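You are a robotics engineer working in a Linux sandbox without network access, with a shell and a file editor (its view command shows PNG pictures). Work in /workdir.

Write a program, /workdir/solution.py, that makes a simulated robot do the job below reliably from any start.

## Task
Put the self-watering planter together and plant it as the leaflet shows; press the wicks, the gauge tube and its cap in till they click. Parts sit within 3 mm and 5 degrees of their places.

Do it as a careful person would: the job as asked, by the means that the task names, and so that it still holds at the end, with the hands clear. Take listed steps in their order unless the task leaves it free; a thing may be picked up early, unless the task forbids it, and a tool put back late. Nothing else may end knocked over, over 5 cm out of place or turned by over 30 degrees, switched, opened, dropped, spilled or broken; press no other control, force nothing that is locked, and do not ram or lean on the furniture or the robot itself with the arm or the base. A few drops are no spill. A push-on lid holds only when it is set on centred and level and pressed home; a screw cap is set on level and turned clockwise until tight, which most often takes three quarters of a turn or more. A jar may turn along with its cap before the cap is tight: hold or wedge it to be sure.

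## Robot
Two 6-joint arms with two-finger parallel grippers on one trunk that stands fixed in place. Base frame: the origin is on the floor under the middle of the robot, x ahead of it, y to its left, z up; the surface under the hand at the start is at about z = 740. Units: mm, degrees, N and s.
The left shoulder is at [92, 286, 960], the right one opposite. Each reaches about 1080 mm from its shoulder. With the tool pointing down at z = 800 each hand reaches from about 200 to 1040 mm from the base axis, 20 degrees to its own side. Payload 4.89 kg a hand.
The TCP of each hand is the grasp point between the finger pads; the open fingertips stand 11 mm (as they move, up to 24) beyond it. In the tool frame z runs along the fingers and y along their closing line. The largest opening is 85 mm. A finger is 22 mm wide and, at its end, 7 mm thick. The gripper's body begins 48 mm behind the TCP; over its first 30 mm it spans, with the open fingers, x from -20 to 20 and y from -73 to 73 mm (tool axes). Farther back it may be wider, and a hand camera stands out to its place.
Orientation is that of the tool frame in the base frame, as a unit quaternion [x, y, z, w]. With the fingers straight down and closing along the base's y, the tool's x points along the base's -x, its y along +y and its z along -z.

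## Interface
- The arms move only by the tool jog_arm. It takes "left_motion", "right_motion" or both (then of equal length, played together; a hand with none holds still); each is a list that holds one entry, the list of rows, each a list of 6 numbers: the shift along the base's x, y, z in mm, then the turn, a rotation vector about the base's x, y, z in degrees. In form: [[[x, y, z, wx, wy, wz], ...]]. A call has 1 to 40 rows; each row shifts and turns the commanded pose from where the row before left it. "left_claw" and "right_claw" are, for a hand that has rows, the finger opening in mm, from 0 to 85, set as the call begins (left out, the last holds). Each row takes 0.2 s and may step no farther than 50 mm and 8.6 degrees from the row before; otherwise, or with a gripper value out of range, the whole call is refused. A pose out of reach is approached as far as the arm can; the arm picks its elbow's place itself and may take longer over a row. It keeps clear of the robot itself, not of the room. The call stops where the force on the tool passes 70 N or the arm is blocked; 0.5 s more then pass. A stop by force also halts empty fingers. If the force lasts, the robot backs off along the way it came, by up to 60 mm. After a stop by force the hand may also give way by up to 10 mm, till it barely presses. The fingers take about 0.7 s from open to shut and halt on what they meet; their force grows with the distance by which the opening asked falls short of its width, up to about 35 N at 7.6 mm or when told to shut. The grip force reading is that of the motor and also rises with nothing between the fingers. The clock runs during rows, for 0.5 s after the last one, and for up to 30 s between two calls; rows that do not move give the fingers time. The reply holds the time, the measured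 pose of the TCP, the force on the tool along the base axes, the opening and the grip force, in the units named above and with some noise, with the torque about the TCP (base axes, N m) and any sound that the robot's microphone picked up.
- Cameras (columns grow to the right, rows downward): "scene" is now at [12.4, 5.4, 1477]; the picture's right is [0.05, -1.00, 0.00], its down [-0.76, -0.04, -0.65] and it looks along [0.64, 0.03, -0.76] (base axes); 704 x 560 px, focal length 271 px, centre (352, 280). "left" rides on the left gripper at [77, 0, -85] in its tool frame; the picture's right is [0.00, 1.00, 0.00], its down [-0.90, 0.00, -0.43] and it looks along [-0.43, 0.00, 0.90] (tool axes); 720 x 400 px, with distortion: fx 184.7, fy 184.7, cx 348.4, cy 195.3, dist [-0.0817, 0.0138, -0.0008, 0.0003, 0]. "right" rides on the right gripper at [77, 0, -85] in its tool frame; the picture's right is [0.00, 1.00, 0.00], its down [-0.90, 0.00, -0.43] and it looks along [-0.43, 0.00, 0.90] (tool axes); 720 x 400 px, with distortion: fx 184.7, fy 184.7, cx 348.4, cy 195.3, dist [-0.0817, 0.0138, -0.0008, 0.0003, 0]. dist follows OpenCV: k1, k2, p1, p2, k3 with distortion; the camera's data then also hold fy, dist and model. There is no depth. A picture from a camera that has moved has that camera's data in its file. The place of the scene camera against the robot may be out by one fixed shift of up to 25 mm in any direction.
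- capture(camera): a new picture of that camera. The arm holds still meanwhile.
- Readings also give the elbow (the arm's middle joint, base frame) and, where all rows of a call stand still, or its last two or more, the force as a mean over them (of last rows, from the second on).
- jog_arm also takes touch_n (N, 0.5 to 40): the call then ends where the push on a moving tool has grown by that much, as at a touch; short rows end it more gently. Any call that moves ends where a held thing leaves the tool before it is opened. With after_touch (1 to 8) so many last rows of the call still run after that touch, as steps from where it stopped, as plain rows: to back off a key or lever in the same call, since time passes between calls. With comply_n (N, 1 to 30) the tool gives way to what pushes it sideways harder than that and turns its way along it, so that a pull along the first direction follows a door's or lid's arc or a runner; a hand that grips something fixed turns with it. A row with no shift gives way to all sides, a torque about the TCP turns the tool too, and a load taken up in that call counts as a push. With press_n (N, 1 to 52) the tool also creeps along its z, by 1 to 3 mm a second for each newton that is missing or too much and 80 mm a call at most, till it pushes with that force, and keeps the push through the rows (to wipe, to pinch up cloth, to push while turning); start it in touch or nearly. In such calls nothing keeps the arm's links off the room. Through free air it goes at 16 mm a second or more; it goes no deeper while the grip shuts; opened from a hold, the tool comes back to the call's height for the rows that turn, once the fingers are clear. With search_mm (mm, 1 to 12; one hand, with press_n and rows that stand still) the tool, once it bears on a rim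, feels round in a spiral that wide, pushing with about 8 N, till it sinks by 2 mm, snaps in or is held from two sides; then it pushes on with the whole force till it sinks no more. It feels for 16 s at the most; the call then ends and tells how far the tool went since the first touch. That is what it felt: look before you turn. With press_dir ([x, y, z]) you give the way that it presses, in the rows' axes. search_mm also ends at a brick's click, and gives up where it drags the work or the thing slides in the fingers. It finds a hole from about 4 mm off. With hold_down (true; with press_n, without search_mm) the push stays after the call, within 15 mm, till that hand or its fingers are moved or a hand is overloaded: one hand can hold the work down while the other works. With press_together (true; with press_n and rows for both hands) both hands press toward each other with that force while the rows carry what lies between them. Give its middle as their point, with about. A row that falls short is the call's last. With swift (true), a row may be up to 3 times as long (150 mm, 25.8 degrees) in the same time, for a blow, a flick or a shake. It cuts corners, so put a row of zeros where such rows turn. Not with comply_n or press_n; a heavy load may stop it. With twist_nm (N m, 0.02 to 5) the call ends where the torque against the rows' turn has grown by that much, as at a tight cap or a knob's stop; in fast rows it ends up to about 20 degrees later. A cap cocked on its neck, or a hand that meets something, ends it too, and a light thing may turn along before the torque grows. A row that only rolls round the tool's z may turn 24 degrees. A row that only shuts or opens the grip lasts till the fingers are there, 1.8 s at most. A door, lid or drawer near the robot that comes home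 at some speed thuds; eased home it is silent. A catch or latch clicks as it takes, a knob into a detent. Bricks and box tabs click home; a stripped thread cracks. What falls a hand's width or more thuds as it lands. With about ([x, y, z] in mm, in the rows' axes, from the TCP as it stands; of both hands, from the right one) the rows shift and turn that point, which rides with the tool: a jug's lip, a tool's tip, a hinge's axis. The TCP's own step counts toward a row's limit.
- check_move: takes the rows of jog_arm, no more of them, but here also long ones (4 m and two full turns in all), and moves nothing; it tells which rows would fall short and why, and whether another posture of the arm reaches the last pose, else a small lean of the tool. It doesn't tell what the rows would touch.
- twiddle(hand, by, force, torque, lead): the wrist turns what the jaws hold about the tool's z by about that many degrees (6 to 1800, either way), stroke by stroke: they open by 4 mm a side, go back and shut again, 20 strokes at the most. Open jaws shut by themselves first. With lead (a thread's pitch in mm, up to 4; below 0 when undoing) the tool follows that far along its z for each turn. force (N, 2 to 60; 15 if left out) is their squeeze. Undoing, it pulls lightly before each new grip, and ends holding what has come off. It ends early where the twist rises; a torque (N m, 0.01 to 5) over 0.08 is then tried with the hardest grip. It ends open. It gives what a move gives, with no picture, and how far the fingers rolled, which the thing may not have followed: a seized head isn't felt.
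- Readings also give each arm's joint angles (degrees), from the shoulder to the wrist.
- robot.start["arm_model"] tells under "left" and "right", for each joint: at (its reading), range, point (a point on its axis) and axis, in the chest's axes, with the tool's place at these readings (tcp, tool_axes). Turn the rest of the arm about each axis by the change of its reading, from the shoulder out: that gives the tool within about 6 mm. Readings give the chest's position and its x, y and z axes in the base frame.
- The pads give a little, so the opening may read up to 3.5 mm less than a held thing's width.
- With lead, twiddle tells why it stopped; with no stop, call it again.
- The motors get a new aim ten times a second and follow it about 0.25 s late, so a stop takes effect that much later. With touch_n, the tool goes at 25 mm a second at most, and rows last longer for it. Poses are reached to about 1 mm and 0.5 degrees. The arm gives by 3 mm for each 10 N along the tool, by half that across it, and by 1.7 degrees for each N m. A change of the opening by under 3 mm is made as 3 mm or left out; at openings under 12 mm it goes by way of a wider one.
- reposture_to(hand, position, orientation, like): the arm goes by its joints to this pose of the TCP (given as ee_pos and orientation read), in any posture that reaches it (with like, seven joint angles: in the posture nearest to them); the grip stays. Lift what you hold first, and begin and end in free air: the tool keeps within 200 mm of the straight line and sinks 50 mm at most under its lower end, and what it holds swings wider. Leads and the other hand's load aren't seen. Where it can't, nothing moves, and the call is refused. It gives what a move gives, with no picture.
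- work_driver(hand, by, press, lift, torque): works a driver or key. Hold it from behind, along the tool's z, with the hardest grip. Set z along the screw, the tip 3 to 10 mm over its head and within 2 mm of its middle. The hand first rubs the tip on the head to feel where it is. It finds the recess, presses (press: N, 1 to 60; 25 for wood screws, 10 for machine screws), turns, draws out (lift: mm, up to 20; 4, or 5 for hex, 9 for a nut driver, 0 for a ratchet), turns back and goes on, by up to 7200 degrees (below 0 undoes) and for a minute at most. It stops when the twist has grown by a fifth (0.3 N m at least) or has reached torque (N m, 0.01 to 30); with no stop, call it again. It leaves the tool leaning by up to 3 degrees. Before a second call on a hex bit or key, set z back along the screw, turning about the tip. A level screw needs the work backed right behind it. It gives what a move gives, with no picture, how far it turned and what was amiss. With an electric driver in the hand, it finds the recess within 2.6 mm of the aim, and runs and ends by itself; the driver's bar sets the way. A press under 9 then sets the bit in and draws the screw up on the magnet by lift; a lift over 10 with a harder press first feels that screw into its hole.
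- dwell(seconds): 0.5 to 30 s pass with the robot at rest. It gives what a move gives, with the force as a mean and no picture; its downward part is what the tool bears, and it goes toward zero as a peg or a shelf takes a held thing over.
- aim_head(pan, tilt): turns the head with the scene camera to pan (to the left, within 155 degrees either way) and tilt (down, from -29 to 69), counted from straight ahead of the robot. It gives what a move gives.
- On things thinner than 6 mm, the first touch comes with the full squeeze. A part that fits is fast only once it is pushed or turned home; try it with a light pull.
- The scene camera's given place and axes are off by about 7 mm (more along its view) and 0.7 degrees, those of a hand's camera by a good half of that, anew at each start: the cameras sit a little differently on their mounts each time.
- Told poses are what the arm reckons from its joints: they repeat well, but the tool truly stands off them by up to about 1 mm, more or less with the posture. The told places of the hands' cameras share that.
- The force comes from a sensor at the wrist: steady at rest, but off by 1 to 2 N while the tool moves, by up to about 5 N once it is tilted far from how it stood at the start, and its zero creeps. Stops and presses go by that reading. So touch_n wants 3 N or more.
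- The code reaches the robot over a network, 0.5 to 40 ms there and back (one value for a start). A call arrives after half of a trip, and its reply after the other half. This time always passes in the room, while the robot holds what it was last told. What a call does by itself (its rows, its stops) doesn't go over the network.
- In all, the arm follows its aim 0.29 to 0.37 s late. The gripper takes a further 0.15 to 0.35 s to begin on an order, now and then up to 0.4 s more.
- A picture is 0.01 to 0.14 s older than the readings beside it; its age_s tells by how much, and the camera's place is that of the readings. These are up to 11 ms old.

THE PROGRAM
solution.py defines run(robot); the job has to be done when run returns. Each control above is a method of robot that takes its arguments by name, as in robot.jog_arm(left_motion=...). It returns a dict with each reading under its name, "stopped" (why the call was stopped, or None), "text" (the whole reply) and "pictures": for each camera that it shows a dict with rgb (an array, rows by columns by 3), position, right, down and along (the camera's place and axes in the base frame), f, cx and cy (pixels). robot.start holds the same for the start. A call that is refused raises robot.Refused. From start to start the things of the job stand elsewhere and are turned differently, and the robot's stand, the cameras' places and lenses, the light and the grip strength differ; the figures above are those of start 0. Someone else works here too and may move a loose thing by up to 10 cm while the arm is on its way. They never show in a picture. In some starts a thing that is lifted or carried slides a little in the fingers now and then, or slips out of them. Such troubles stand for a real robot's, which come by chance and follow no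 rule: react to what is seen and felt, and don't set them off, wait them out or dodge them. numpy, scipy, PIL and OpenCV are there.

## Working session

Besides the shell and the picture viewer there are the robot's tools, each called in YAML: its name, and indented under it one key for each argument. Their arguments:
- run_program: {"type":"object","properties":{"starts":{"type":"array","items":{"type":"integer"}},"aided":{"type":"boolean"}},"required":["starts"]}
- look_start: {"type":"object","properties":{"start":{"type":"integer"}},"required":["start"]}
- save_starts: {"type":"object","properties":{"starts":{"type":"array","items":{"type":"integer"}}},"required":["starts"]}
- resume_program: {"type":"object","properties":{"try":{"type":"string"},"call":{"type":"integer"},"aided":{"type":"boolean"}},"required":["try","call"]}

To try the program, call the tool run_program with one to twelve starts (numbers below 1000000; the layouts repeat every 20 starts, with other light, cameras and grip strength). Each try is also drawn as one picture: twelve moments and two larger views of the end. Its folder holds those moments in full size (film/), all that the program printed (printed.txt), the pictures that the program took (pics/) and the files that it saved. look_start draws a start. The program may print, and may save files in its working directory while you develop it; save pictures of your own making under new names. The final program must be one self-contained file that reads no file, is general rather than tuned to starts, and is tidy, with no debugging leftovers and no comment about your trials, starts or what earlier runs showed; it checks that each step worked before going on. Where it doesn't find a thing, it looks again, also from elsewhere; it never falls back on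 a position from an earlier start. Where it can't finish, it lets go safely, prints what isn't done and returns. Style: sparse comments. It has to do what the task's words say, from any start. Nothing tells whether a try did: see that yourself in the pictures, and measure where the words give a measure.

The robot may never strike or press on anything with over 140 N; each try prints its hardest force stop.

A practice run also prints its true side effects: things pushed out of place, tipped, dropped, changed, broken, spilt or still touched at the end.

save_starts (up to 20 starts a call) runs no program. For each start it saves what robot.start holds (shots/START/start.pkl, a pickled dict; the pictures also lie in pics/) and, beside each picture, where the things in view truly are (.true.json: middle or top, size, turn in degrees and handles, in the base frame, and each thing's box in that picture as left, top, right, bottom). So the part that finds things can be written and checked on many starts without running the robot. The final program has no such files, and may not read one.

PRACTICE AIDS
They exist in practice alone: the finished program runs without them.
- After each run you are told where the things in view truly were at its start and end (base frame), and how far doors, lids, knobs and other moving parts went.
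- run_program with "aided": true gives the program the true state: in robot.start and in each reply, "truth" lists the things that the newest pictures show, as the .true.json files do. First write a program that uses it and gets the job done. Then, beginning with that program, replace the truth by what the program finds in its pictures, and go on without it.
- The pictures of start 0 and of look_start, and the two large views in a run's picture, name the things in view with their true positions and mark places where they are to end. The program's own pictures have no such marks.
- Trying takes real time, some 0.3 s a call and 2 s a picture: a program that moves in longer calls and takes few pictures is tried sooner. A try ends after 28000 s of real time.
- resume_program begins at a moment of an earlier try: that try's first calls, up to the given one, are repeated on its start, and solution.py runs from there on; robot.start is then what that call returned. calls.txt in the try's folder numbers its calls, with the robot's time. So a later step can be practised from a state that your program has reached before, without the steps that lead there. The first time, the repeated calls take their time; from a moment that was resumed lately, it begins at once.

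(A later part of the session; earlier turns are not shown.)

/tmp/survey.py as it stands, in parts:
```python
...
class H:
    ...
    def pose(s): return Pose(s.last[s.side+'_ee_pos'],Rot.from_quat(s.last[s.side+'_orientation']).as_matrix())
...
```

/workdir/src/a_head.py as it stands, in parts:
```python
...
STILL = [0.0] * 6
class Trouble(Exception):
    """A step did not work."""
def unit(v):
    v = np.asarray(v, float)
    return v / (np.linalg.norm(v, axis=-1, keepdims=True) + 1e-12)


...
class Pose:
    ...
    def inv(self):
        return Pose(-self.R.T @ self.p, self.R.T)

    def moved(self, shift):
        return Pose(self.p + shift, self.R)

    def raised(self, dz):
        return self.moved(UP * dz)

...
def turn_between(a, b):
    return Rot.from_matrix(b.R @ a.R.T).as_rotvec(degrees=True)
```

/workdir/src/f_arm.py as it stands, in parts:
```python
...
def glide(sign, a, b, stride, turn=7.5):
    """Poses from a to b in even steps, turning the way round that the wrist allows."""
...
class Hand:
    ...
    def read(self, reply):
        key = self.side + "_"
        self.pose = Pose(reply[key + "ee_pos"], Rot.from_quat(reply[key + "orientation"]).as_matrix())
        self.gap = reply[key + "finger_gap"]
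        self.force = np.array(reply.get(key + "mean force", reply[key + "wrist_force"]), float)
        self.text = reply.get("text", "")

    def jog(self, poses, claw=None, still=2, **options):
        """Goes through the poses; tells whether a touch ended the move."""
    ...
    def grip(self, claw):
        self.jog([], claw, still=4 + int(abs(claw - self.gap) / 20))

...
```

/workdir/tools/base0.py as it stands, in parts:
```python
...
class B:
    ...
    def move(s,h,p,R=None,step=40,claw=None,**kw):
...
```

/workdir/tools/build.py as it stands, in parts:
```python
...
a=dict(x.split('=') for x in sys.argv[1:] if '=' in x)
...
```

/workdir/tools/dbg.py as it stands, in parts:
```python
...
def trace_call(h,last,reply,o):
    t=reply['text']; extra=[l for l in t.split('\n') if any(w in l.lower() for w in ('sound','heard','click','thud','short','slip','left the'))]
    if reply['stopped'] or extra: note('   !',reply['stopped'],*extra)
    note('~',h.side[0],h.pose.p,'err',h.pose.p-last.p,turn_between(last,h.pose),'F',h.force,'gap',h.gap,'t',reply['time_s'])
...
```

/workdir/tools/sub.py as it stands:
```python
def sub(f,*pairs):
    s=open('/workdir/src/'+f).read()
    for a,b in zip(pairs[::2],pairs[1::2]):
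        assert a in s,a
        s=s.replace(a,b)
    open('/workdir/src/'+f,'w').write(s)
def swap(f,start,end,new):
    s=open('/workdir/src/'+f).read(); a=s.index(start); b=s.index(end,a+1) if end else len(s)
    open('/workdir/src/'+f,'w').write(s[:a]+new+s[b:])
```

```bash
cd /workdir; cat src/f_arm.py src/g_plan.py
```

```text
# ---------------------------------------------------------------- the arms

def lattice(corners, spacing=9.0):
    """Points that fill a block given by its eight corners."""
    block = corners.reshape(2, 2, 2, 3)
    for axis in range(3):
        first, last = np.moveaxis(block, axis, 0)
        count = int(np.ceil(np.linalg.norm(last - first, axis=-1).max() / spacing)) + 1
        block = np.moveaxis(np.linspace(first, last, count), 0, axis)
    return block.reshape(-1, 3)


@lru_cache(None)
def tool_balls(gap):
    """The gripper, its camera and the flange as balls (x, y, z, radius) in the tool frame."""
    parts = gripper_parts(gap) + [box((-20, 20), (-44, 44), (-100, -80))]
    points = np.vstack([lattice(part) for part in parts] + [ring(r, -82, count=16) for r in (25, 37)])
    big = [[0, 0, z, 40] for z in (-115, -140, -165, -190)] + [[42, 0, -125, 28]]
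    big += [[80, y, z, 27] for y in (-10, 10) for z in (-94, -115)]
    return np.vstack([np.c_[points, np.zeros(len(points))], big])


class Posture:
    """How an arm stands for a tool pose; sign is 1 for the left arm and -1 for the right."""

    def __init__(self, sign, tool):
        base = np.array([60.0, 420.0 * sign, 960.0])
        wrist = tool.p - 242 * tool.z
        out = max(np.hypot(*(wrist - base)[:2]), 135)
        self.heading = np.degrees(np.arctan2(*(wrist - base)[1::-1]) + sign * np.arcsin(134 / out))
        lateral = heading(self.heading + 90)
        axis = unit(np.cross(tool.z, lateral))
        bend = wrist - 100 * axis
        knuckle = bend + sign * 134 * lateral
        self.span = np.linalg.norm(knuckle - base)
        self.roll = np.degrees(np.arctan2(-axis @ tool.R[:, 1], -axis @ tool.R[:, 0]))
        self.ok = out > 230 and 240 < self.span < 810 and abs(self.roll) < 171 and abs(tool.z @ lateral) < 0.87
        forward = (knuckle - base) / self.span
        along = min((self.span ** 2 + 425 ** 2 - 392 ** 2) / (2 * self.span), 425)
        elbow = base + forward * along + np.cross(forward, lateral) * np.sqrt(425 ** 2 - along ** 2)
        links = [(wrist + 20 * tool.z, wrist - 25 * tool.z, 2, 52), (wrist, bend - 25 * axis, 4, 52),
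                 (bend, knuckle + sign * 20 * lateral, 4, 52), (knuckle, elbow, 8, 48),
                 (elbow, elbow - sign * 150 * lateral, 3, 70)]
        self.balls = np.vstack([np.c_[np.linspace(a, b, n), np.full(n, r + 5.0)] for a, b, n, r in links])


def lean_and_yaw(pose):
    lean = swing(-UP, pose.z)
    return lean, Pose(R=spin(-lean) @ pose.R @ DOWN.as_matrix().T).yaw


def glide(sign, a, b, stride, turn=7.5):
    """Poses from a to b in even steps, turning the way round that the wrist allows."""
    (lean_a, yaw_a), (lean_b, yaw_b) = lean_and_yaw(a), lean_and_yaw(b)
    first, last = Posture(sign, a), Posture(sign, b)
    expected = last.roll - first.roll + last.heading - first.heading
    swept = expected + wrap(yaw_b - yaw_a - expected)
    count = int(max(np.linalg.norm(b.p - a.p) / stride, np.hypot(swept, np.linalg.norm(lean_b - lean_a)) / turn)) + 1
    return [tool_pose(a.p + (b.p - a.p) * t, yaw_a + swept * t, lean_a + (lean_b - lean_a) * t)
            for t in np.arange(1, count + 1) / count]


class Hand:
    def __init__(self, robot, side):
        self.robot, self.side = robot, side
        self.sign = 1 if side == "left" else -1
        self.mount, self.white = LENS, 1.0
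        self.load = self.hold = None
        self.read(robot.start)
        self.aim, self.claw = self.pose, 85.0
        self.home = tool_pose([340, 380 if side == "left" else -330, 1090])

    def read(self, reply):
        key = self.side + "_"
        self.pose = Pose(reply[key + "ee_pos"], Rot.from_quat(reply[key + "orientation"]).as_matrix())
        self.gap = reply[key + "finger_gap"]
        self.force = np.array(reply.get(key + "mean force", reply[key + "wrist_force"]), float)
        self.text = reply.get("text", "")

    def jog(self, poses, claw=None, still=2, **options):
        """Goes through the poses; tells whether a touch ended the move."""
        rows, last = [], self.aim
        for pose in poses:
            rows.append([float(v) for v in np.r_[pose.p - last.p, turn_between(last, pose)]])
            last = pose
        rows += [STILL] * still
        if claw is not None:
            self.claw = options[self.side + "_claw"] = float(np.clip(claw, 0, 85))
        for start in range(0, len(rows), 40):
            reply = self.robot.jog_arm(**{self.side + "_motion": [rows[start:start + 40]]}, **options)
            options.pop(self.side + "_claw", None)
            self.read(reply)
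            trace_call(self, last, reply, options)  #DBG
            if reply["stopped"]:
                self.aim = self.pose
                if "touch_n" in options and "touch" in reply["stopped"]:
                    return True
                raise Trouble(f"the {self.side} hand stopped: {reply['stopped']}")
            if "out of reach" in self.text:
                self.aim = self.pose
                raise Trouble(f"the {self.side} hand can't follow its way")
        self.aim = last
        return False

    def go(self, goal, stride=20.0, **options):
        return self.jog(glide(self.sign, self.aim, goal, stride), **options)

    def grip(self, claw):
        self.jog([], claw, still=4 + int(abs(claw - self.gap) / 20))

    def picture(self):
        return self.robot.capture(camera=self.side)["pictures"][self.side]

    def view(self, picture, pose):
        view = View(picture, pose * self.mount, max(self.gap - 0.4, 0), self.white)
        view.hide_gripper(pose)
        trace_view(self, picture, pose)  #DBG
        return view

    def look(self):
        return self.view(self.picture(), self.pose)

    def balls(self, pose, gap=None, cargo=None):
        tool = tool_balls(round(self.claw if gap is None else gap))
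        if cargo is not None:
            tool = np.vstack([tool, np.c_[cargo, np.zeros(len(cargo))]])
        return np.vstack([np.c_[pose(tool[:, :3]), tool[:, 3]], Posture(self.sign, pose).balls])


# ---------------------------------------------------------------- grasps and ways

AROUND = range(0, 360, 15)
LEANING = (0, 12, -12, 22, -22, 32, -32, 42, -42)


class Grip:
    """A way to hold a thing: the pads reach down to low and cross its axis bite above their tips."""

    def __init__(self, width, low, bite, spare, claw=0.0, at=(0, 0), yaws=(0, 180), tilts=LEANING, cost=0.0):
        self.width, self.low, self.bite, self.spare = width, low, bite, spare
        self.claw, self.at, self.yaws, self.tilts, self.cost = claw, at, yaws, tilts, cost

    def tool(self, yaw=0, tilt=0):
        """The tool's pose in the thing's frame."""
        aim = flat(0, 0, yaw, 0) * tool_pose([0, 0, 0], 0, [0, -tilt, 0])
        slant = np.radians(abs(tilt))
        crossing = np.r_[self.at, self.low + self.bite * np.cos(slant) + 11 * np.sin(slant)]
        shift = aim.R[:, 0] * np.sign(tilt) * min(abs(tilt) / 6, 6)
        return aim.moved(crossing - aim.z * (tip_reach(self.width) - self.bite) + shift * [1, 1, 0])


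def spins(kind, pose):
    """The poses that are as good as the given one."""
    return [Pose(pose.p, spin([0, 0, yaw])) for yaw in AROUND] if kind.stiffness is ROUND else [pose]


class Planner:
    def __init__(self, scene, hands):
        self.scene, self.hands = scene, hands

    def other(self, hand):
        return self.hands[hand is self.hands[0]]

    def room(self, hand, pose, gap=None, skip=(), cargo=None, enough=14.0, partner=None):
        """The least clearance of an arm at a pose, or -99 if it can't get there."""
        if not Posture(hand.sign, pose).ok:
            return -99.0
        balls = hand.balls(pose, gap, cargo)
        other = self.other(hand)
        mine, theirs = balls[balls[:, 3] > 0], other.balls(partner or other.home, 85)
        mine, theirs = (np.vstack([b[b[:, 3] > 0], np.r_[p([0, 0, -35]), 70]])
                        for b, p in ((mine, pose), (theirs, partner or other.home)))
        between = np.linalg.norm(mine[:, None, :3] - theirs[:, :3], axis=2) - mine[:, 3:] - theirs[:, 3]
        return min(self.scene.clearance(balls, skip, enough), between.min() - 10)

    def rate(self, hand, pose, gaps, skip):
        """Higher where there is more room round the hand; far below 0 where it would touch."""
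        if not Posture(hand.sign, pose.raised(90)).ok:
            return -99.0
        tight = min(self.room(hand, pose, gap, skip) for gap in gaps)
        room = self.room(hand, pose.raised(9), gaps[-1], skip) if 0 < tight < 14 else tight
        return room - 10 * max(1 - tight, 0) - abs(Posture(hand.sign, pose).roll) / 90

    def placing(self, hand, thing, grip, hold, goal):
        """The best of the goal's equal poses for a thing held so, with its rating."""
        gaps = [grip.width + 7]
        rated = [(self.rate(hand, g * hold.inv(), gaps, [thing]), g) for g in spins(thing.kind, goal)]
        return max(rated, key=lambda r: r[0])

    def grasp(self, thing, grips, goal=None, hands=None):
        """The best rating, hand, grip, pose of the thing, and tool pose in its frame."""
        best = (-np.inf,)
        poses = spins(thing.kind, thing.pose)
        ways = [(grip.cost + abs(tilt) / 4, grip, tilt) for grip in grips for tilt in grip.tilts]
        for cost, grip, tilt in sorted(ways, key=lambda w: w[0]):
            gaps = (grip.width, grip.width + grip.spare)
            for hand in hands or self.hands:
                bonus = min(hand.sign * thing.pose.p[1] / 200, 0) - cost
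                for yaw in grip.yaws if len(poses) == 1 else (0,):
                    if best[0] < 13 + bonus:
                        tool = grip.tool(yaw, tilt)
                        score, pose = max(((self.rate(hand, p * tool, gaps, [thing]), p) for p in poses),
                                          key=lambda r: r[0])
                        if goal and score + bonus > best[0]:
                            later = self.placing(hand, thing, grip, tool.inv(), goal)[0]
                            score = min(score, later) + 0.1 * (max(score, later) - 14)
                        best = max(best, (score + bonus, hand, grip, pose, tool), key=lambda o: o[0])
        return best

    def free_spot(self, hand, thing):
        """A pose on the table with much room round it, where the held thing can be laid down."""
        grid = box(np.arange(self.scene.low[0] + 90, 800, 15), np.arange(-250, 500, 15), [TABLE])
        room = np.min([t.distance(grid + UP * z) - z / 2 for t in self.scene.things if t is not thing
                       for z in (5, 40, 70)], 0)
        worth = np.minimum(room, 70) - abs(grid[:, 1] - 200 * hand.sign) / 60 - abs(grid[:, 0] - 550) / 30
        for spot in grid[np.argsort(-worth)][:200:4]:
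            poses = [flat(*spot[:2], yaw) for yaw in AROUND]
            score, pose = max(((self.rate(hand, p * hand.hold.inv(), [hand.gap + 12], [thing]), p) for p in poses),
                              key=lambda r: r[0])
            if score > 9:
                return pose
        raise Trouble("no free spot on the table")

    def way(self, hand, goal, stride):
        """Poses that lead to the goal through free air."""
        start, load = hand.aim, hand.load
        cargo = hand.hold(load.kind.cloud) if load else None

        def room(pose):
            return self.room(hand, pose, None, [load], cargo, 25.0, self.other(hand).aim)

        def drawn_in(pose, by):
            inward = unit((np.array([60, 420 * hand.sign, 0]) - pose.p) * [1, 1, 0])
            return pose.moved(inward * by * (pose.p[0] > 600))

        first, last = room(start), room(goal)
        best = (-np.inf, None)
        top = max(start.p[2], goal.p[2])
        ways = [[]] + [[drawn_in(p, back).at_height(top + up) for p in (start, goal)]
                       for up, back in ((0, 0), (40, 0), (80, 0), (30, 60), (70, 80), (120, 60), (60, 170), (130, 170))]
        upright = tool_pose([560, 150 * hand.sign, 1040])
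        ways += [[w[0], upright, w[1]] for w in ways[1:]]
        for stops in ways:
            stops = [start] + stops + [goal]
            path = [p for a, b in zip(stops, stops[1:]) for p in glide(hand.sign, a, b, 16)]
            slack = np.inf
            for pose in path:
                wanted = min(25, *(r - 2 + np.linalg.norm(pose.p - end.p) / 8 for r, end in ((first, start), (last, goal))))
                slack = min(slack, room(pose) - wanted)
                if slack <= best[0]:
                    break
            if slack > best[0]:
                best = (slack, stops)
            if slack >= 0:
                break
        if best[0] < -15 or last < -50:
            raise Trouble(f"no free way for the {hand.side} hand")
        stops = best[1]
        return [p for a, b in zip(stops, stops[1:]) for p in glide(hand.sign, a, b, stride)]
```

```bash
cd /workdir; cat src/h_worker.py src/i_job.py; cat tools/dbg.py tools/build.py tools/lib.py tools/lg tools/sub.py
```

```text
# ---------------------------------------------------------------- looking, taking, setting down

SURVEY = [(470, 330, 1000, 0, 0), (670, 330, 1000, 0, 0), (860, 380, 1000, 0, 0), (770, 70, 1000, 0, 0),
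          (620, 100, 980, -90, 0), (560, 60, 960, 0, -25), (560, 90, 980, 90, 0), (470, 60, 980, 0, 0)]
GRIPS = {
    WICK: Grip(12, 17.5, 12, 14), TUBE: Grip(22.6, 90, 14, 16), FLOAT: Grip(11.4, 98, 6, 16),
    CAP: Grip(30.6, 3, 6, 14), BASKET: Grip(58.6, 35, 5, 14), SEEDLING: Grip(43, 41, 6, 20, claw=39),
    DECK: Grip(25.4, 1.2, 4, 14, at=(-27, ROW), yaws=(90, -90), tilts=(0,)),
    LYING_WICK: Grip(12, 1.5, 5, 12, at=(-17, 0), tilts=(0,)),
    **{kind: Grip(4, 31, 7, 14) for kind in LABELS.values()}}
# For a wick that lies far out or hemmed in: end to end, or from the side and askew if need be.
FETCHES = [Grip(38, 1.2, 2, 10, yaws=(90, -90))] + [
    Grip(width, 1.2, 2, 10, at=(x, 0), yaws=(askew, askew + 180), cost=abs(askew) / 7 + abs(x) / 8)
    for askew, width in ((0, 12), (15, 22), (-15, 22), (30, 30), (-30, 30), (45, 35), (-45, 35), (75, 40), (-75, 40))
    for x in ((0, 14, -14) if abs(askew) < 20 else (0,))]


class Worker:
    def __init__(self, robot):
        self.hands = [Hand(robot, "left"), Hand(robot, "right")]
        self.scene = Scene()
        self.planner = Planner(self.scene, self.hands)

    def survey(self):
        views = []
        for attempt in range(3):
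            for hand in self.hands:
                other = self.planner.other(hand)
                other.go(other.home, 45, still=0)
                shots = []
                for x, y, z, yaw, lean in SURVEY:
                    place = [x - 35 * attempt, hand.sign * (y + 25 * attempt), z]
                    hand.go(tool_pose(place, hand.sign * yaw, [0, lean, 0]), 45, claw=85, still=3)
                    shots.append((hand.picture(), hand.pose))
                pictures = [picture for picture, _ in shots]
                hand.mount, hand.white = find_mount(pictures)[0], table_colour(pictures)
                views += [hand.view(*shot) for shot in shots]
            missing = self.scene.read(views)
            if not missing:
                return
        raise Trouble("not found: " + ", ".join(missing))

    def travel(self, hand, goal, claw=None):
        other = self.planner.other(hand)
        if other.load is None and np.linalg.norm(other.aim.p - other.home.p) > 5:
            other.jog(self.planner.way(other, other.home, 45), still=0)
        if claw is not None:
            hand.claw = claw
        hand.jog(self.planner.way(hand, goal, 30 if hand.load else 45), claw, still=3)

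    def views_of(self, place, hand=None):
        """Pictures of the table round a place, from three sides."""
        hand = hand or self.hands[int(place[1] < 0)]
        outward = unit((place - [60, 420 * hand.sign, 0]) * [1, 1, 0])
        yaw = np.degrees(np.arctan2(outward[1], outward[0]))
        views = []
        for ahead, aside in ((-30, 0), (40, 80), (40, -80)):
            for back in range(0, 300, 30):
                spot = place + outward * (ahead - back) + np.cross(UP, outward) * aside
                pose = tool_pose([spot[0], spot[1], TABLE + 200], yaw)
                if self.planner.room(hand, pose, 85, enough=25) > 20:
                    self.travel(hand, pose, None if hand.load else 85)
                    views.append(hand.look())
                    break
        return views

    def find_again(self, thing):
        """Looks for a thing that is not where it was."""
        hand = self.hands[int(thing.pose.p[1] < 0)]
        centre, views = thing.pose.p * [1, 1, 0], []
        for offset in ((0, 0, 0), (-110, 0, 0), (60, 130, 0), (60, -130, 0)):
            views += self.views_of(centre + offset, hand)
            reach = thing.kind.radius + 210
            plan = Plan(views, centre[:2] - reach, centre[:2] + reach)
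            skip = [t for t in self.scene.things if thing in (t, t.on)]
            for pose in self.scene.sightings(thing.kind, plan, skip) if views else ():
                if thing.kind is not SEEDLING or foliage(views, pose, thing.colour) > 0.1:
                    note("found again", thing, pose.p, thing.pose.p)  #DBG
                    return self.scene.shift(thing, pose)
        raise Trouble(f"the {thing} is not to be found")

    def recheck(self, thing, view):
        """Corrects a thing's pose from a new picture; False if it isn't there."""
        pose, quality = fit(thing.kind.edges, thing.pose, [view], thing.kind.stiffness)
        note("  see", thing, "q", quality, "by", pose.p - thing.pose.p, wrap(pose.yaw - thing.pose.yaw))  #DBG
        if quality < 0.22 or apart(pose, thing.pose) > 9:
            return False
        self.scene.shift(thing, pose)
        return True

    def sight(self, thing, view):
        """Measures a thing that is to be taken; False if it had to be searched for."""
        if thing.on and not self.recheck(thing.on, view):
            self.find_again(thing.on)
            return False
        if thing.kind is LYING_WICK:
            pose, quality = refine(LYING_WICK, thing.pose, [view])
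            if quality > 0.4 and abs(wrap(pose.yaw - thing.pose.yaw)) > 90:
                thing.pose = pose
                return False
        if thing.on is None and not self.recheck(thing, view):
            self.find_again(thing)
            return False
        return True

    def take(self, thing, goal=None, grips=None, hands=None):
        """Picks a thing up and returns the hand that holds it."""
        for _ in range(6):
            score, hand, grip, thing.pose, tool = self.planner.grasp(thing, grips or [GRIPS[thing.kind]], goal, hands)
            note("take", thing, thing.pose.p, hand.side, "score", score, "yaw", lean_and_yaw(thing.pose * tool))  #DBG
            if score < -30:
                raise Trouble(f"no way to take the {thing}")
            rise = thing.kind.height - grip.low + 14
            self.travel(hand, (thing.pose * tool).raised(max(rise + 10, 85)), grip.width + grip.spare)
            if not self.sight(thing, hand.look()):
                continue
            hand.go((thing.pose * tool).raised(rise), 12, still=3)
            if not self.sight(thing, hand.look()):
                continue
            if not hand.go(thing.pose * tool, 4, touch_n=7):
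                hand.grip(grip.claw)
                note("  gap", hand.gap, "force", hand.force, "off", (thing.pose * tool).inv()(hand.pose.p))  #DBG
                if (8 < hand.gap < 43) if grips else abs(hand.gap - grip.width + 1) < 4:
                    hand.load, hand.hold, thing.on = thing, hand.pose.inv() * thing.pose, None
                    hand.go(hand.aim.raised(20), 5, still=0)
                    hand.go(hand.aim.raised(65), 15)
                    return hand
                hand.grip(grip.width + grip.spare)
            hand.go(hand.aim.raised(85), 10)
        raise Trouble(f"could not take the {thing}")

    def inspect(self, hand, view):
        """Measures how the held thing sits in the fingers."""
        thing = hand.load
        rolls = 1e8 if thing.kind.stiffness is ROUND else 30
        pose, quality = fit(thing.kind.edges, hand.pose * hand.hold, [view], (1, 3, 1, 30, 0.3, rolls), (8, 5, 3, 2, 2))
        change = hand.hold.inv() * hand.pose.inv() * pose  #DBG
        note("  held", thing, "q", quality, change.p, turn_between(Pose(), change), "gap", hand.gap)  #DBG
        if quality > 0.3:
            hand.hold = hand.pose.inv() * pose

    def bring(self, hand, base, seat, rises):
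        """Carries the held thing over its seat on the base, measuring both on the way down."""
        thing = hand.load
        for _ in range(4):
            score, goal = self.planner.placing(hand, thing, GRIPS[thing.kind], hand.hold, base.pose * seat)
            note("bring", thing, "score", score, lean_and_yaw(goal * hand.hold.inv()))  #DBG
            seat = base.pose.inv() * goal
            self.travel(hand, (goal * hand.hold.inv()).raised(rises[0]))
            for rise in rises[1:]:
                view = hand.look()
                self.inspect(hand, view)
                if not self.recheck(base, view):
                    self.find_again(base)
                    break
                hand.go((base.pose * seat * hand.hold.inv()).raised(rise), 8, still=3)
            else:
                return base.pose * seat
        raise Trouble(f"could not bring the {thing} to the {base}")

    def lower(self, hand, goal, start, allowed, touch=4.0, spread=1.0):
        """Lowers the held thing from start above its goal, feeling round while it catches too high."""
        offsets = [np.zeros(3)] + [heading(a) * r * spread for r, n in ((1, 6), (2, 9)) for a in np.arange(n) * 360 / n]
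        for offset in offsets:
            target = (goal * hand.hold.inv()).moved(offset)
            hand.go(target.raised(start), 3, still=2)
            note("  over", (hand.pose * hand.hold).p - goal.p, turn_between(goal, hand.pose * hand.hold), hand.force)  #DBG
            touched = hand.go(target.raised(-1.5), 1.0, touch_n=touch)
            height = (hand.pose * hand.hold).p[2] - goal.p[2]
            note("  lower", touched, (hand.pose * hand.hold).p - goal.p, hand.force)  #DBG
            if height < allowed:
                return
            hand.go(hand.aim.raised(start - height + 2), 2, still=0)
        raise Trouble(f"the {hand.load} does not go in")

    def press(self, hand, floor):
        """Pushes straight down till it clicks, the tool going no lower than floor."""
        clicked = "click" in hand.text
        while not clicked and hand.force[2] < 52 and hand.pose.p[2] > floor:
            hand.go(hand.aim.raised(-2), 1.0)
            note("  press", hand.pose.p[2] - floor, hand.force)  #DBG
            clicked = "click" in hand.text
        hand.go(hand.pose, 2.0)
        note("  eased", hand.pose.p[2] - floor, hand.force)  #DBG
        return clicked

    def release(self, hand, on, rise=70):
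        thing = hand.load
        thing.pose, thing.on = hand.pose * hand.hold, on
        hand.load = None
        hand.grip(GRIPS[thing.kind].width + 7)
        hand.go(hand.aim.raised(15), 4, still=0)
        hand.go(hand.aim.raised(rise - 15), 15, still=3)


# ---------------------------------------------------------------- the job

class Job(Worker):
    def hand_over(self, giver):
        """Passes a wick that is held crosswise to the other hand, which takes it end on."""
        wick, taker = giver.load, self.planner.other(giver)
        wick.kind, giver.hold = WICK, giver.hold * LYING
        down, along = unit([0, -giver.sign, -1]), unit([0, -giver.sign, 1])
        meeting = Pose([540, 0, 990], np.c_[down, np.cross(along, down), along])
        self.travel(giver, meeting * giver.hold.inv())
        self.inspect(giver, giver.look())
        wick.pose = giver.pose * giver.hold
        tool = GRIPS[WICK].tool(180)
        taker.go((wick.pose * Pose([0, 0, 150]) * tool), 40, claw=30, still=0)
        for back in (60, 28):
            taker.go(wick.pose * Pose([0, 0, back]) * tool, 15, still=3)
            pose, quality = fit(WICK.edges, wick.pose, [taker.look()], (0.5, 0.5, 0.5, 1e8, 1e8, 1e8))
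            note("  meet", quality, wick.pose.inv()(pose.p))  #DBG
            wick.pose = pose if quality > 0.3 else wick.pose
        if taker.go(wick.pose * tool, 3, touch_n=6):
            raise Trouble("the hands met")
        taker.grip(0)
        note("  gap", taker.gap, taker.force)  #DBG
        taker.load, taker.hold, giver.load = wick, taker.pose.inv() * wick.pose * flat(0, 0, 180, 0), None
        giver.grip(30)
        giver.go(giver.aim.moved(-giver.aim.z * 30), 6, still=0)
        giver.go(giver.aim.moved(-giver.aim.z * 120), 30, still=0)
        giver.go(giver.home, 45, still=0)
        return taker

    def fit_wick(self, station):
        trough = self.scene.one(TROUGH)
        seat = Pose([station, ROW, 6])
        wick = next(w for w in self.scene.all(WICK) + self.scene.all(LYING_WICK) if w.on is not trough)
        hand = self.take(wick, trough.pose * seat) if wick.kind is WICK else self.hand_over(self.take(wick))
        goal = self.bring(hand, trough, seat, (100, 45, 20))
        self.lower(hand, goal, 17, 11)
        self.press(hand, (goal * hand.hold.inv()).p[2] - 3)
        self.release(hand, trough)
        hand.look()

    def fit_deck(self):
        trough, deck = self.scene.one(TROUGH), self.scene.one(DECK)
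        seat = Pose([0, 0, 66])
        hand = self.take(deck, trough.pose * seat)
        goal = self.bring(hand, trough, seat, (60, 25, 14))
        self.lower(hand, goal, 13, 3)
        self.release(hand, trough)
        hand.look()

    def steps(self):
        return [("survey", self.survey, ())] + [(f"wick {i + 1}", self.fit_wick, (x,)) for i, x in enumerate(STATIONS)] + [
            ("deck", self.fit_deck, ())]


def run(robot):
    job = Job(robot)
    steps = job.steps()
    steps = resume(job, steps)  #DBG
    for index, (name, step, arguments) in enumerate(steps):
        try:
            checkpoint(job, name)  #DBG
            step(*arguments)
        except Trouble as trouble:
            print(f"Stopped: {trouble}. Not done:", ", ".join(s[0] for s in steps[index:]))
            break
    checkpoint(job, "end")  #DBG
import pickle,base64
LOG=open('log.txt','w'); CALLS=[0]; VIEWS=[]
def fmt(x):
    if isinstance(x,(float,np.floating)): return f'{x:.2f}'
    if isinstance(x,np.ndarray): return '['+' '.join(f'{v:.1f}' for v in x)+']'
    if isinstance(x,tuple): return ' '.join(map(fmt,x))
    return str(x)
def note(*a): LOG.write(f'{CALLS[0]} '+' '.join(map(fmt,a))+'\n'); LOG.flush()
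def trace_call(h,last,reply,o):
    t=reply['text']; extra=[l for l in t.split('\n') if any(w in l.lower() for w in ('sound','heard','click','thud','short','slip','left the'))]
    if reply['stopped'] or extra: note('   !',reply['stopped'],*extra)
    note('~',h.side[0],h.pose.p,'err',h.pose.p-last.p,turn_between(last,h.pose),'F',h.force,'gap',h.gap,'t',reply['time_s'])
def trace_view(h,p,pose):
    VIEWS.append(dict(n=p.get('n'),side=h.side,pose=(pose.p,pose.R),mount=(h.mount.p,h.mount.R),white=h.white,gap=h.gap,hold=h.load and (str(h.load),h.hold.p,h.hold.R),things=dump_things(JOB[0])))
    note('~ view',p.get('n')); pickle.dump(VIEWS,open('views.pkl','wb'))
JOB=[None]
def kind_names():
    names={id(v):k for k,v in globals().items() if isinstance(v,Kind)}; names.update({id(v):f'LABELS["{k}"]' for k,v in LABELS.items()}); return names
def dump_things(job):
    T=job.scene.things; n=kind_names()
    return [(n[id(t.kind)],t.pose.p,t.pose.R,t.colour,T.index(t.on) if t.on else None) for t in T]
def checkpoint(job,name):
    note('==',name)
    pickle.dump(dict(name=name,call=CALLS[0],low=job.scene.low,high=job.scene.high,things=dump_things(job),hands=[(h.mount.p,h.mount.R,h.white,h.aim.p,h.aim.R,h.claw) for h in job.hands]),open(f'state_{name.replace(" ","_")}.pkl','wb'))
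def resume(job,steps):
    JOB[0]=job; robot=job.hands[0].robot
    class Count:
        start=robot.start
        def __getattr__(s,n):
            def f(**k):
                r=getattr(robot,n)(**k); CALLS[0]+=1
                if n=='capture':
                    for p in r['pictures'].values(): p['n']=CALLS[0]
                return r
            return f
    for h in job.hands: h.robot=Count()
    names=[s[0] for s in steps]; first=0
    if STATE:
        st=pickle.loads(base64.b64decode(STATE)); first=names.index(st['name']); CALLS[0]=st['call']; S=job.scene; S.low,S.high=st['low'],st['high']
        for k,p,R,c,o in st['things']: S.add(eval(k),Pose(p,R),c)
        for t,q in zip(S.things,st['things']): t.on=None if q[4] is None else S.things[q[4]]
        for h,(mp,mR,w,p,R,c) in zip(job.hands,st['hands']): h.mount,h.white,h.aim,h.claw=Pose(mp,mR),w,Pose(p,R),c
    return steps[first:names.index(UNTIL)+1 if UNTIL else None]
"""build.py final | build.py [until=NAME] [from=RUN/NAME]"""
import sys,glob,base64,pickle,re
src=''.join(open(f).read() for f in sorted(glob.glob('/workdir/src/*.py')))
a=dict(x.split('=') for x in sys.argv[1:] if '=' in x)
if 'final' in sys.argv: src=''.join(l for l in src.splitlines(True) if '#DBG' not in l)
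else:
    state=''
    if 'from' in a:
        r,n=a['from'].split('/'); b=open(glob.glob(f'/workdir/runs/{r}*/state_{n}.pkl')[0],'rb').read(); state=base64.b64encode(b).decode(); print('call',pickle.loads(b)['call'])
    src+=f'\nSTATE={state!r}\nUNTIL={a.get("until","").replace("_"," ")!r}\n'+open('/workdir/tools/dbg.py').read()
open('/workdir/solution.py','w').write(src); compile(src,'s','exec')
import glob,pickle,json,sys,time
from PIL import Image
import os
for f in sorted(glob.glob('/workdir/src/*.py')): exec(compile(open(f).read(),f,'exec'))
if os.path.exists('/workdir/v/a.png'): os.remove('/workdir/v/a.png')
np.set_printoptions(suppress=True,linewidth=170,precision=2)
def survey(s):
    d=f'/workdir/runs/{"007" if s<10 else "008"}_start{s}'
    log=pickle.load(open(d+'/log.pkl','rb')); fs=[f for f in sorted(glob.glob(d+'/pics/*.png')) if '/000_' not in f]
    out=[]
    for (k,p,pos,q,j),f in zip(log,fs):
        p['rgb']=np.array(Image.open(f).convert('RGB')); out.append((k,p,Pose(pos,Rot.from_quat(q).as_matrix())))
    return out
def truth(s):
    T={}
    for c in ['scene','left','right']:
        for t in json.load(open(f'/workdir/shots/{s}/pics/000_{c}.true.json'))['things']: T[(t['name'],tuple(t['centre']))]=t
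    return list(T.values())
def stack(rows,name='/workdir/v/a.png'):
    R=[]
    for r in rows:
        r=[np.clip(i if i.ndim==3 else np.dstack([i]*3),0,255).astype(np.uint8) for i in r]
        h=max(i.shape[0] for i in r); R.append(np.hstack([np.pad(i,((0,h-i.shape[0]),(0,2),(0,0))) for i in r]))
    w=max(r.shape[1] for r in R)
    Image.fromarray(np.vstack([np.pad(r,((0,2),(0,w-r.shape[1]),(0,0))) for r in R])).save(name)
def tool_of(p,T,mode=0):
    u,_,vt=np.linalg.svd(np.array([p['right'],p['down'],p['along']]).T); R=u@vt@LENS.R.T
    return Pose(T.p,R) if mode==0 else Pose(p['position']-R@LENS.p,R) if mode==1 else T
def mount(x): return LENS*Pose(x[:3],spin(x[3:]))
def white_of(P):
    a=np.vstack([p['rgb'][:220:4,::4].reshape(-1,3) for p in P]).astype(float); return np.median(a[(a[:,2]>1.25*a[:,0])&(a[:,2]>60)],0)
def obs(part,pose,view,reach):
    points,along=part.outline(view,pose); world=pose(points); px=view.project(world)
    keep=view.sees(px)&(np.linalg.norm(view.plain(world),axis=1)<2.0)
    if keep.sum()<1: return None
    points,along,world,px=points[keep],along[keep],world[keep],px[keep]
    slope=np.stack([view.project(world+0.1*a)-px for a in np.eye(3)],2)*10
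    t=unit(np.einsum('nij,nj->ni',slope,along@pose.R.T)); n=np.c_[-t[:,1],t[:,0]]
    o,w=view.edges(view.layer(part.mix),px,n,reach,part.contrast)
    return dict(o=o,w=w,g=np.einsum('nij,ni->nj',slope,n),world=world,pts=points,along=along,n=n,px=px)
def draw(v,items,k=3,pad=25,gamma=.8,size=None):
    im=cv2.resize((255*(v.raw/255)**gamma).astype(np.uint8),None,fx=k,fy=k,interpolation=cv2.INTER_CUBIC); A=[]
    for parts,pose in items:
        for part in parts:
            px=v.project(pose(part.outline(v,pose)[0])); A.append(px)
            for p in px: cv2.circle(im,tuple((p*k+(k-1)/2).round().astype(int).tolist()),0,(255,0,0),-1)
    A=np.vstack(A); lo=A.min(0)-pad; hi=A.max(0)+pad
    if size: c=(lo+hi)/2; lo=c-np.array(size)/2; hi=c+np.array(size)/2
    lo=(np.maximum(lo,0)*k).astype(int); hi=(np.maximum(hi,1)*k).astype(int)
    return im[lo[1]:hi[1],lo[0]:hi[0]]
def tpose(s,name):
    t=[t for t in truth(s) if name in t['name']]
    return [flat(*q['centre'][:2],q['yaw']) for q in t]
def views(s):
    X=pickle.load(open('/workdir/v/gripX.pkl','rb')); S=survey(s); W={h:table_colour([p for k,p,T in S if k==h]) for h in ('left','right')}; V=[]
    for k,p,T in S:
        v=View(p,T*mount(X[2*s+(k=='right')]),85,W[k]); v.hide_gripper(T); V.append(v)
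    return V
def dims(G,items,reach=3,far=400):
    """G: name->parts; items: (pose,views). Prints outward x,y, dx,dy,dz per group."""
    names=list(G); H=np.eye(5*len(G))*.3; b=np.zeros(5*len(G)); cnt=np.zeros(len(G))
    for pose,V in items:
        for v in V:
            for i,n in enumerate(names):
                for part in G[n]:
                    o=obs(part,pose,v,reach)
                    if o is None: continue
                    gl=o['g']@pose.R; out=np.cross(o['along'],UP); J=np.c_[gl[:,:2]*out[:,:2],gl]
                    w=o['w']*(np.linalg.norm(o['world']-v.lens.p,axis=1)<far)/(1+(o['o']/1.5)**2); s=slice(5*i,5*i+5)
                    H[s,s]+=(J.T*w)@J; b[s]+=(J.T*w)@o['o']; cnt[i]+=w.sum()
    for n,d,c in zip(names,np.linalg.solve(H,b).reshape(-1,5),cnt): print(n,d,round(c))
def profile(part,items,bins,reach=3,far=300):
    A=[]
    for pose,V in items:
        for v in V:
            o=obs(part,pose,v,reach)
            if o is None: continue
            k=(np.linalg.norm(o['world']-v.lens.p,axis=1)<far)&(o['w']>.5)
            A.append(np.c_[o['pts'][:,2],o['o']/np.linalg.norm(o['g'],axis=1),(unit(o['g'])@pose.R)[:,2]][k])
    A=np.vstack(A)
    for lo,hi in zip(bins,bins[1:]):
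        m=(A[:,0]>=lo)&(A[:,0]<hi); s=f'z {lo}..{hi}:'
        for a,b in ((-1,-.6),(-.6,-.25),(-.25,.25),(.25,.6),(.6,1)):
            k=m&(A[:,2]>=a)&(A[:,2]<b); s+=f' {np.median(A[k,1]):6.2f}({k.sum():4d})' if k.sum()>3 else ' '*13
        print(s)
def close(ns,run='004_start9'):
    X=pickle.load(open('/workdir/v/gripX.pkl','rb')); S=survey(9); V=[]
    for n in ns:
        f=glob.glob(f'/workdir/runs/{run}/pics/{n:03d}_*.png')[0]; h='left' if 'left' in f else 'right'
        p=json.load(open(f[:-4]+'.json')); p['rgb']=np.array(Image.open(f).convert('RGB'))
        T=tool_of(p,None,1); T=Pose(T.p-T.R@([-.3,.45,1.7] if h=='left' else [-.2,.8,-.4]),T.R)
        v=View(p,T*mount(X[18+(h=='right')]),85,table_colour([q for k,q,_ in S if k==h])); v.hide_gripper(T); V.append(v)
    return V
def scene(s):
    S=Scene(); S.low,S.high,T=pickle.load(open(f'/workdir/v/scene{s}.pkl','rb'))
    for k,p,R,c in T: S.add(eval(k),Pose(p,R),c)
    return S
def note(*a): pass
class FakeRobot:
    start=pickle.load(open('/workdir/shots/0/start.pkl','rb'))
def job(s):
    J=Job(FakeRobot); S=scene(s); J.scene.things=S.things; J.scene.low,J.scene.high=S.low,S.high
    for h in J.hands: h.aim=h.pose=h.home
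    return J
def rview(run,n):
    d=sorted(glob.glob(f'/workdir/runs/{run}*'))[-1]; A=pickle.load(open(d+'/views.pkl','rb')); i=[v['n'] for v in A].index(n); r=A[i]
    f=sorted(glob.glob(d+'/pics/*.png'),key=lambda f:int(os.path.basename(f).split('_')[0]))[i-len(A)]; p=json.load(open(f[:-4]+'.json')); p['rgb']=np.array(Image.open(f).convert('RGB'))
    T=Pose(*r['pose']); v=View(p,T*Pose(*r['mount']),max(r['gap']-.4,0),r['white']); v.hide_gripper(T); v.tool=T
    v.held=r['hold'] and T*Pose(*r['hold'][1:]); v.things=[Thing(eval(k),Pose(p,R),c) for k,p,R,c,o in r['things']]
    return v
def crop(v,box=(230,110,470,330),k=2,gamma=.8,items=()):
    im=cv2.resize((255*(v.raw/255)**gamma).astype(np.uint8),None,fx=k,fy=k,interpolation=cv2.INTER_CUBIC)
    for parts,pose in items:
        for part in parts:
            px=v.project(pose(part.outline(v,pose)[0]))
            for p,f in zip(px,v.sees(px)): cv2.circle(im,tuple((p*k+(k-1)/2).round().astype(int).tolist()),0,(0,255,0) if f else (255,0,255),-1)
    return im[box[1]*k:box[3]*k,box[0]*k:box[2]*k]
#!/bin/bash
# lg RUNPREFIX [all] : print the log
d=$(ls -d /workdir/runs/$1* | tail -1); if [ "$2" = all ]; then cat $d/log.txt; else grep -v '^[0-9]* ~' $d/log.txt; fi | sed 's/-0\.0\b/0/g; s/\.0\b//g; s/; the commanded pose is now the measured one//; s/(the readings are from after the stop)//' | cut -c1-210
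def sub(f,*pairs):
    s=open('/workdir/src/'+f).read()
    for a,b in zip(pairs[::2],pairs[1::2]):
        assert a in s,a
        s=s.replace(a,b)
    open('/workdir/src/'+f,'w').write(s)
def swap(f,start,end,new):
    s=open('/workdir/src/'+f).read(); a=s.index(start); b=s.index(end,a+1) if end else len(s)
    open('/workdir/src/'+f,'w').write(s[:a]+new+s[b:])
```

```bash
cd /workdir; tools/lg 010 all | tail -32; ls runs/010_start13 runs/010_start13/film; tail -3 runs/010_start13/calls.txt | cut -c1-300
```

```text
34 ~ view 30
34 ~ view 32
34 ~ view 34
34 == wick 1
34 take wick [825.2 420.1 745] left score 6.04 yaw [-5.7 21.3 0] 15.00
35 ~ r [341 -329 1089.3] err [1 1 -0.7] [0.3 -0.1 0.1] F [-0.5 0.7 -0.2] gap 85.00 t 73.70
36 ~ l [834 422.3 873.6] err [1 0.2 -0.5] [0.1 -0.1 0.1] F [-1.1 0.1 1] gap 25.50 t 79.00
37 ~ view 37
37   see parts rack q 0.90 by [0.1 0 0] 0.03
38 ~ l [834.1 422.3 822.5] err [1.1 0.1 -1.1] [0.1 -0.1 0.1] F [-1.4 -0.1 0.9] gap 25.50 t 81.30
39 ~ view 39
39   see parts rack q 0.83 by [0 -0.1 0] -0.09
40 ~ l [834 422.2 788.6] err [0.8 0.2 -0.5] [0.1 -0.1 0.1] F [-1.2 0.1 1.1] gap 25.50 t 84.30
41 ~ l [834 422.2 788.7] err [0.8 0.2 -0.4] [0.1 -0.1 0.1] F [-1.2 0.2 1.3] gap 11.90 t 86.40
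41   gap 11.90 force [-1.2 0.2 1.3] off [-0.9 0 0.1]
42 ~ l [834 422.2 808.5] err [0.8 0.2 -0.6] [0.1 -0.1 0.1] F [-1 0.3 0.4] gap 11.90 t 88.10
43 ~ l [833.9 422.1 873.3] err [0.7 0.1 -0.8] [0.1 -0.1 0.1] F [-1.2 0 0.3] gap 11.90 t 90.20
43 bring wick score 10.84 [10.9 -19 0] -149.83
44 ~ l [649.8 153.2 889.3] err [0.2 -0.1 -0.4] [0.2 0 0.2] F [0.7 0 -0.3] gap 11.90 t 97.10
45 ~ view 45
45   held wick q 0.31 [-0.2 -0.1 -0.1] [0 -0.4 0] gap 11.90
45   see trough q 0.70 by [0.2 0.2 0] 0.05
46 ~ l [649.5 153.4 833.6] err [0.1 0.2 -1.1] [-0.2 -0.1 0.1] F [0.6 0.1 0] gap 11.90 t 99.90
47 ~ view 47
47   held wick q 0.17 [0 0 0] [0 -0.2 0] gap 11.90
47   see trough q 0.73 by [-0.4 -0.1 0] -0.03
48 ~ l [649.9 153.3 809.3] err [0.9 0.2 -0.4] [-0.2 -0.1 0.1] F [0.7 0.1 -0.1] gap 11.90 t 102.00
49 ~ l [649.8 153.2 805.8] err [0.8 0.1 -0.9] [-0.2 -0.1 0.1] F [0.6 0.1 -0.2] gap 11.90 t 103.60
49   over [0.8 0 16.1] [-0.2 -0.1 0.1] [0.6 0.1 -0.2]
50    ! stopped in row 17 (left hand): the force on the tool changed by as much as was asked; the commanded pose now lies on the row's line, as far along as the tool got
50 ~ l [649.3 153.2 792.8] err [0.3 0.1 4.6] [-0.1 -0.1 0.2] F [0.5 0.5 1.4] gap 11.90 t 107.40
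50 == end
runs/010_start13:
calls.txt
film
film.png
log.txt
pics
printed.txt
solution.py
state_end.pkl
state_survey.pkl
state_wick_1.pkl
views.pkl

runs/010_start13/film:
00_0s.png
01_7s.png
02_20s.png
03_28s.png
04_35s.png
05_48s.png
06_55s.png
07_79s.png
08_84s.png
09_90s.png
10_104s.png
11_107s.png
48 102.0 s jog_arm
49 103.6 s jog_arm
50 107.4 s jog_arm
```

View /workdir/start0/pics/000_scene.png

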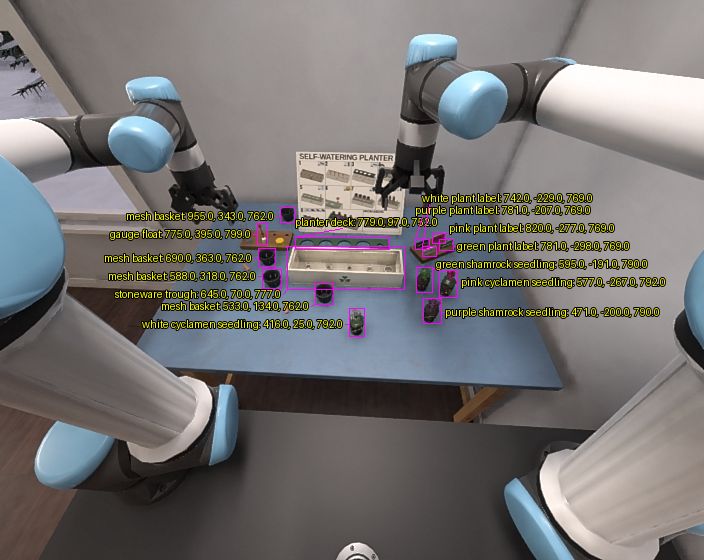

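```bash
cd /workdir; cat > /tmp/e.py <<'EOF'
exec(open('/workdir/tools/sub.py').read())
swap('f_arm.py','    def jog(self','    def grip(self','''    def jog(self, poses, claw=None, still=2, **options):
        """Goes through the poses; tells whether a touch ended the move."""
        path = [self.aim, *poses]
        rows = [[float(v) for v in np.r_[b.p - a.p, turn_between(a, b)]] for a, b in zip(path, path[1:])]
        rows += [STILL] * still
        if claw is not None:
            self.claw = options[self.side + "_claw"] = float(np.clip(claw, 0, 85))
        for start in range(0, len(rows), 40):
            reply = self.robot.jog_arm(**{self.side + "_motion": [rows[start:start + 40]]}, **options)
            options.pop(self.side + "_claw", None)
            self.read(reply)
            trace_call(self, path[-1], reply, options)  #DBG
            if reply["stopped"] and "as was asked" in reply["stopped"]:
                line = unit(path[-1].p - path[0].p)
                self.aim = path[-1].moved(line * (line @ (self.pose.p - path[-1].p)))
                return True
            if reply["stopped"] or "out of reach" in self.text:
                self.aim = self.pose
                raise Trouble(f"the {self.side} hand stopped: {reply['stopped'] or 'out of reach'}")
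        self.aim = path[-1]
        return False

    def go(self, goal, stride=20.0, **options):
        return self.jog(glide(self.sign, self.aim, goal, stride), **options)

    def steer(self, goal, stride=20.0, **options):
        """Like go, aiming off by as much as the arm now stands off its aim."""
        lag = Pose(self.aim.p - self.pose.p, self.aim.R @ self.pose.R.T)
        return self.go(Pose(goal.p + lag.p, lag.R @ goal.R), stride, **options)

''')
sub('h_worker.py','hand.go((thing.pose * tool).raised(rise), 12, still=3)','hand.steer((thing.pose * tool).raised(rise), 12, still=3)',
'if not hand.go(thing.pose * tool, 4, touch_n=7)','if not hand.steer(thing.pose * tool, 4, touch_n=7)',
'hand.go((base.pose * seat * hand.hold.inv()).raised(rise), 8, still=3)','hand.steer((base.pose * seat * hand.hold.inv()).raised(rise), 8, still=3)',
'hand.go(target.raised(start), 3, still=2)','hand.steer(target.raised(start), 3, still=2)',
'touched = hand.go(target.raised(-1.5), 1.0, touch_n=touch)','touched = hand.steer(target.raised(-1.5), 1.0, touch_n=touch)')
EOF
python /tmp/e.py; python tools/build.py until=wick_2 from=010/wick_1
```

```text
call 34
```

resume_program:
  try: "010_start13"
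  call: 34

```text
start 13: the program ran to its end; ended at 211 s after 82 calls; force stops 0; side effects: none; picture: runs/011_start13/film.png
truly, at the start (base frame, mm): stoneware trough middle [645.0, 20.0, 777.0], turned -90.0 degrees; planter deck middle [779.0, -5.0, 752.0], turned -88.0 degrees; gauge float middle [775.0, 345.0, 799.0], turned 180.0 degrees; mesh basket middle [522.0, -76.0, 762.0], turned -11.0 degrees; green shamrock seedling middle [1009.0, -320.0, 790.0], turned 101.0 degrees; green plant label middle [771.0, -377.0, 769.0], turned -75.0 degrees; mesh basket middle [520.0, 288.0, 762.0], turned -131.0 degrees; pink cyclamen seedling middle [504.0, -200.0, 792.0], turned 60.0 degrees; pink plant label middle [813.0, -366.0, 769.0], turned -75.0 degrees; mesh basket middle [534.0, 186.0, 762.0], turned -149.0 degrees; purple shamrock seedling middle [408.0, -80.0, 790.0], turned -140.0 degrees; purple plant label middle [792.0, -288.0, 769.0], turned -75.0 degrees; mesh basket middle [614.0, 400.0, 762.0], turned -48.0 degrees; white cyclamen seedling middle [517.0, -324.0, 792.0], turned -77.0 degrees; white plant label middle [750.0, -300.0, 769.0], turned -75.0 degrees; clay wick middle [621.0, 322.0, 746.0], turned 101.0 degrees
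truly, at the end (base frame, mm): stoneware trough middle [645.0, 20.0, 777.0], turned -90.0 degrees; planter deck middle [779.0, -5.0, 752.0], turned -88.0 degrees; gauge float middle [775.0, 345.0, 799.0], turned 180.0 degrees; mesh basket middle [522.0, -76.0, 762.0], turned -11.0 degrees; green shamrock seedling middle [1009.0, -320.0, 790.0], turned 101.0 degrees; green plant label middle [771.0, -377.0, 769.0], turned -75.0 degrees; mesh basket middle [520.0, 288.0, 762.0], turned -131.0 degrees; pink cyclamen seedling middle [504.0, -200.0, 792.0], turned 60.0 degrees; pink plant label middle [813.0, -366.0, 769.0], turned -75.0 degrees; mesh basket middle [534.0, 186.0, 762.0], turned -149.0 degrees; purple shamrock seedling middle [408.0, -80.0, 790.0], turned -140.0 degrees; purple plant label middle [792.0, -288.0, 769.0], turned -75.0 degrees; mesh basket middle [614.0, 400.0, 762.0], turned -48.0 degrees; white cyclamen seedling middle [517.0, -324.0, 792.0], turned -77.0 degrees; white plant label middle [750.0, -300.0, 769.0], turned -75.0 degrees; clay wick middle [657.0, 158.0, 767.0], turned 15.0 degrees
```

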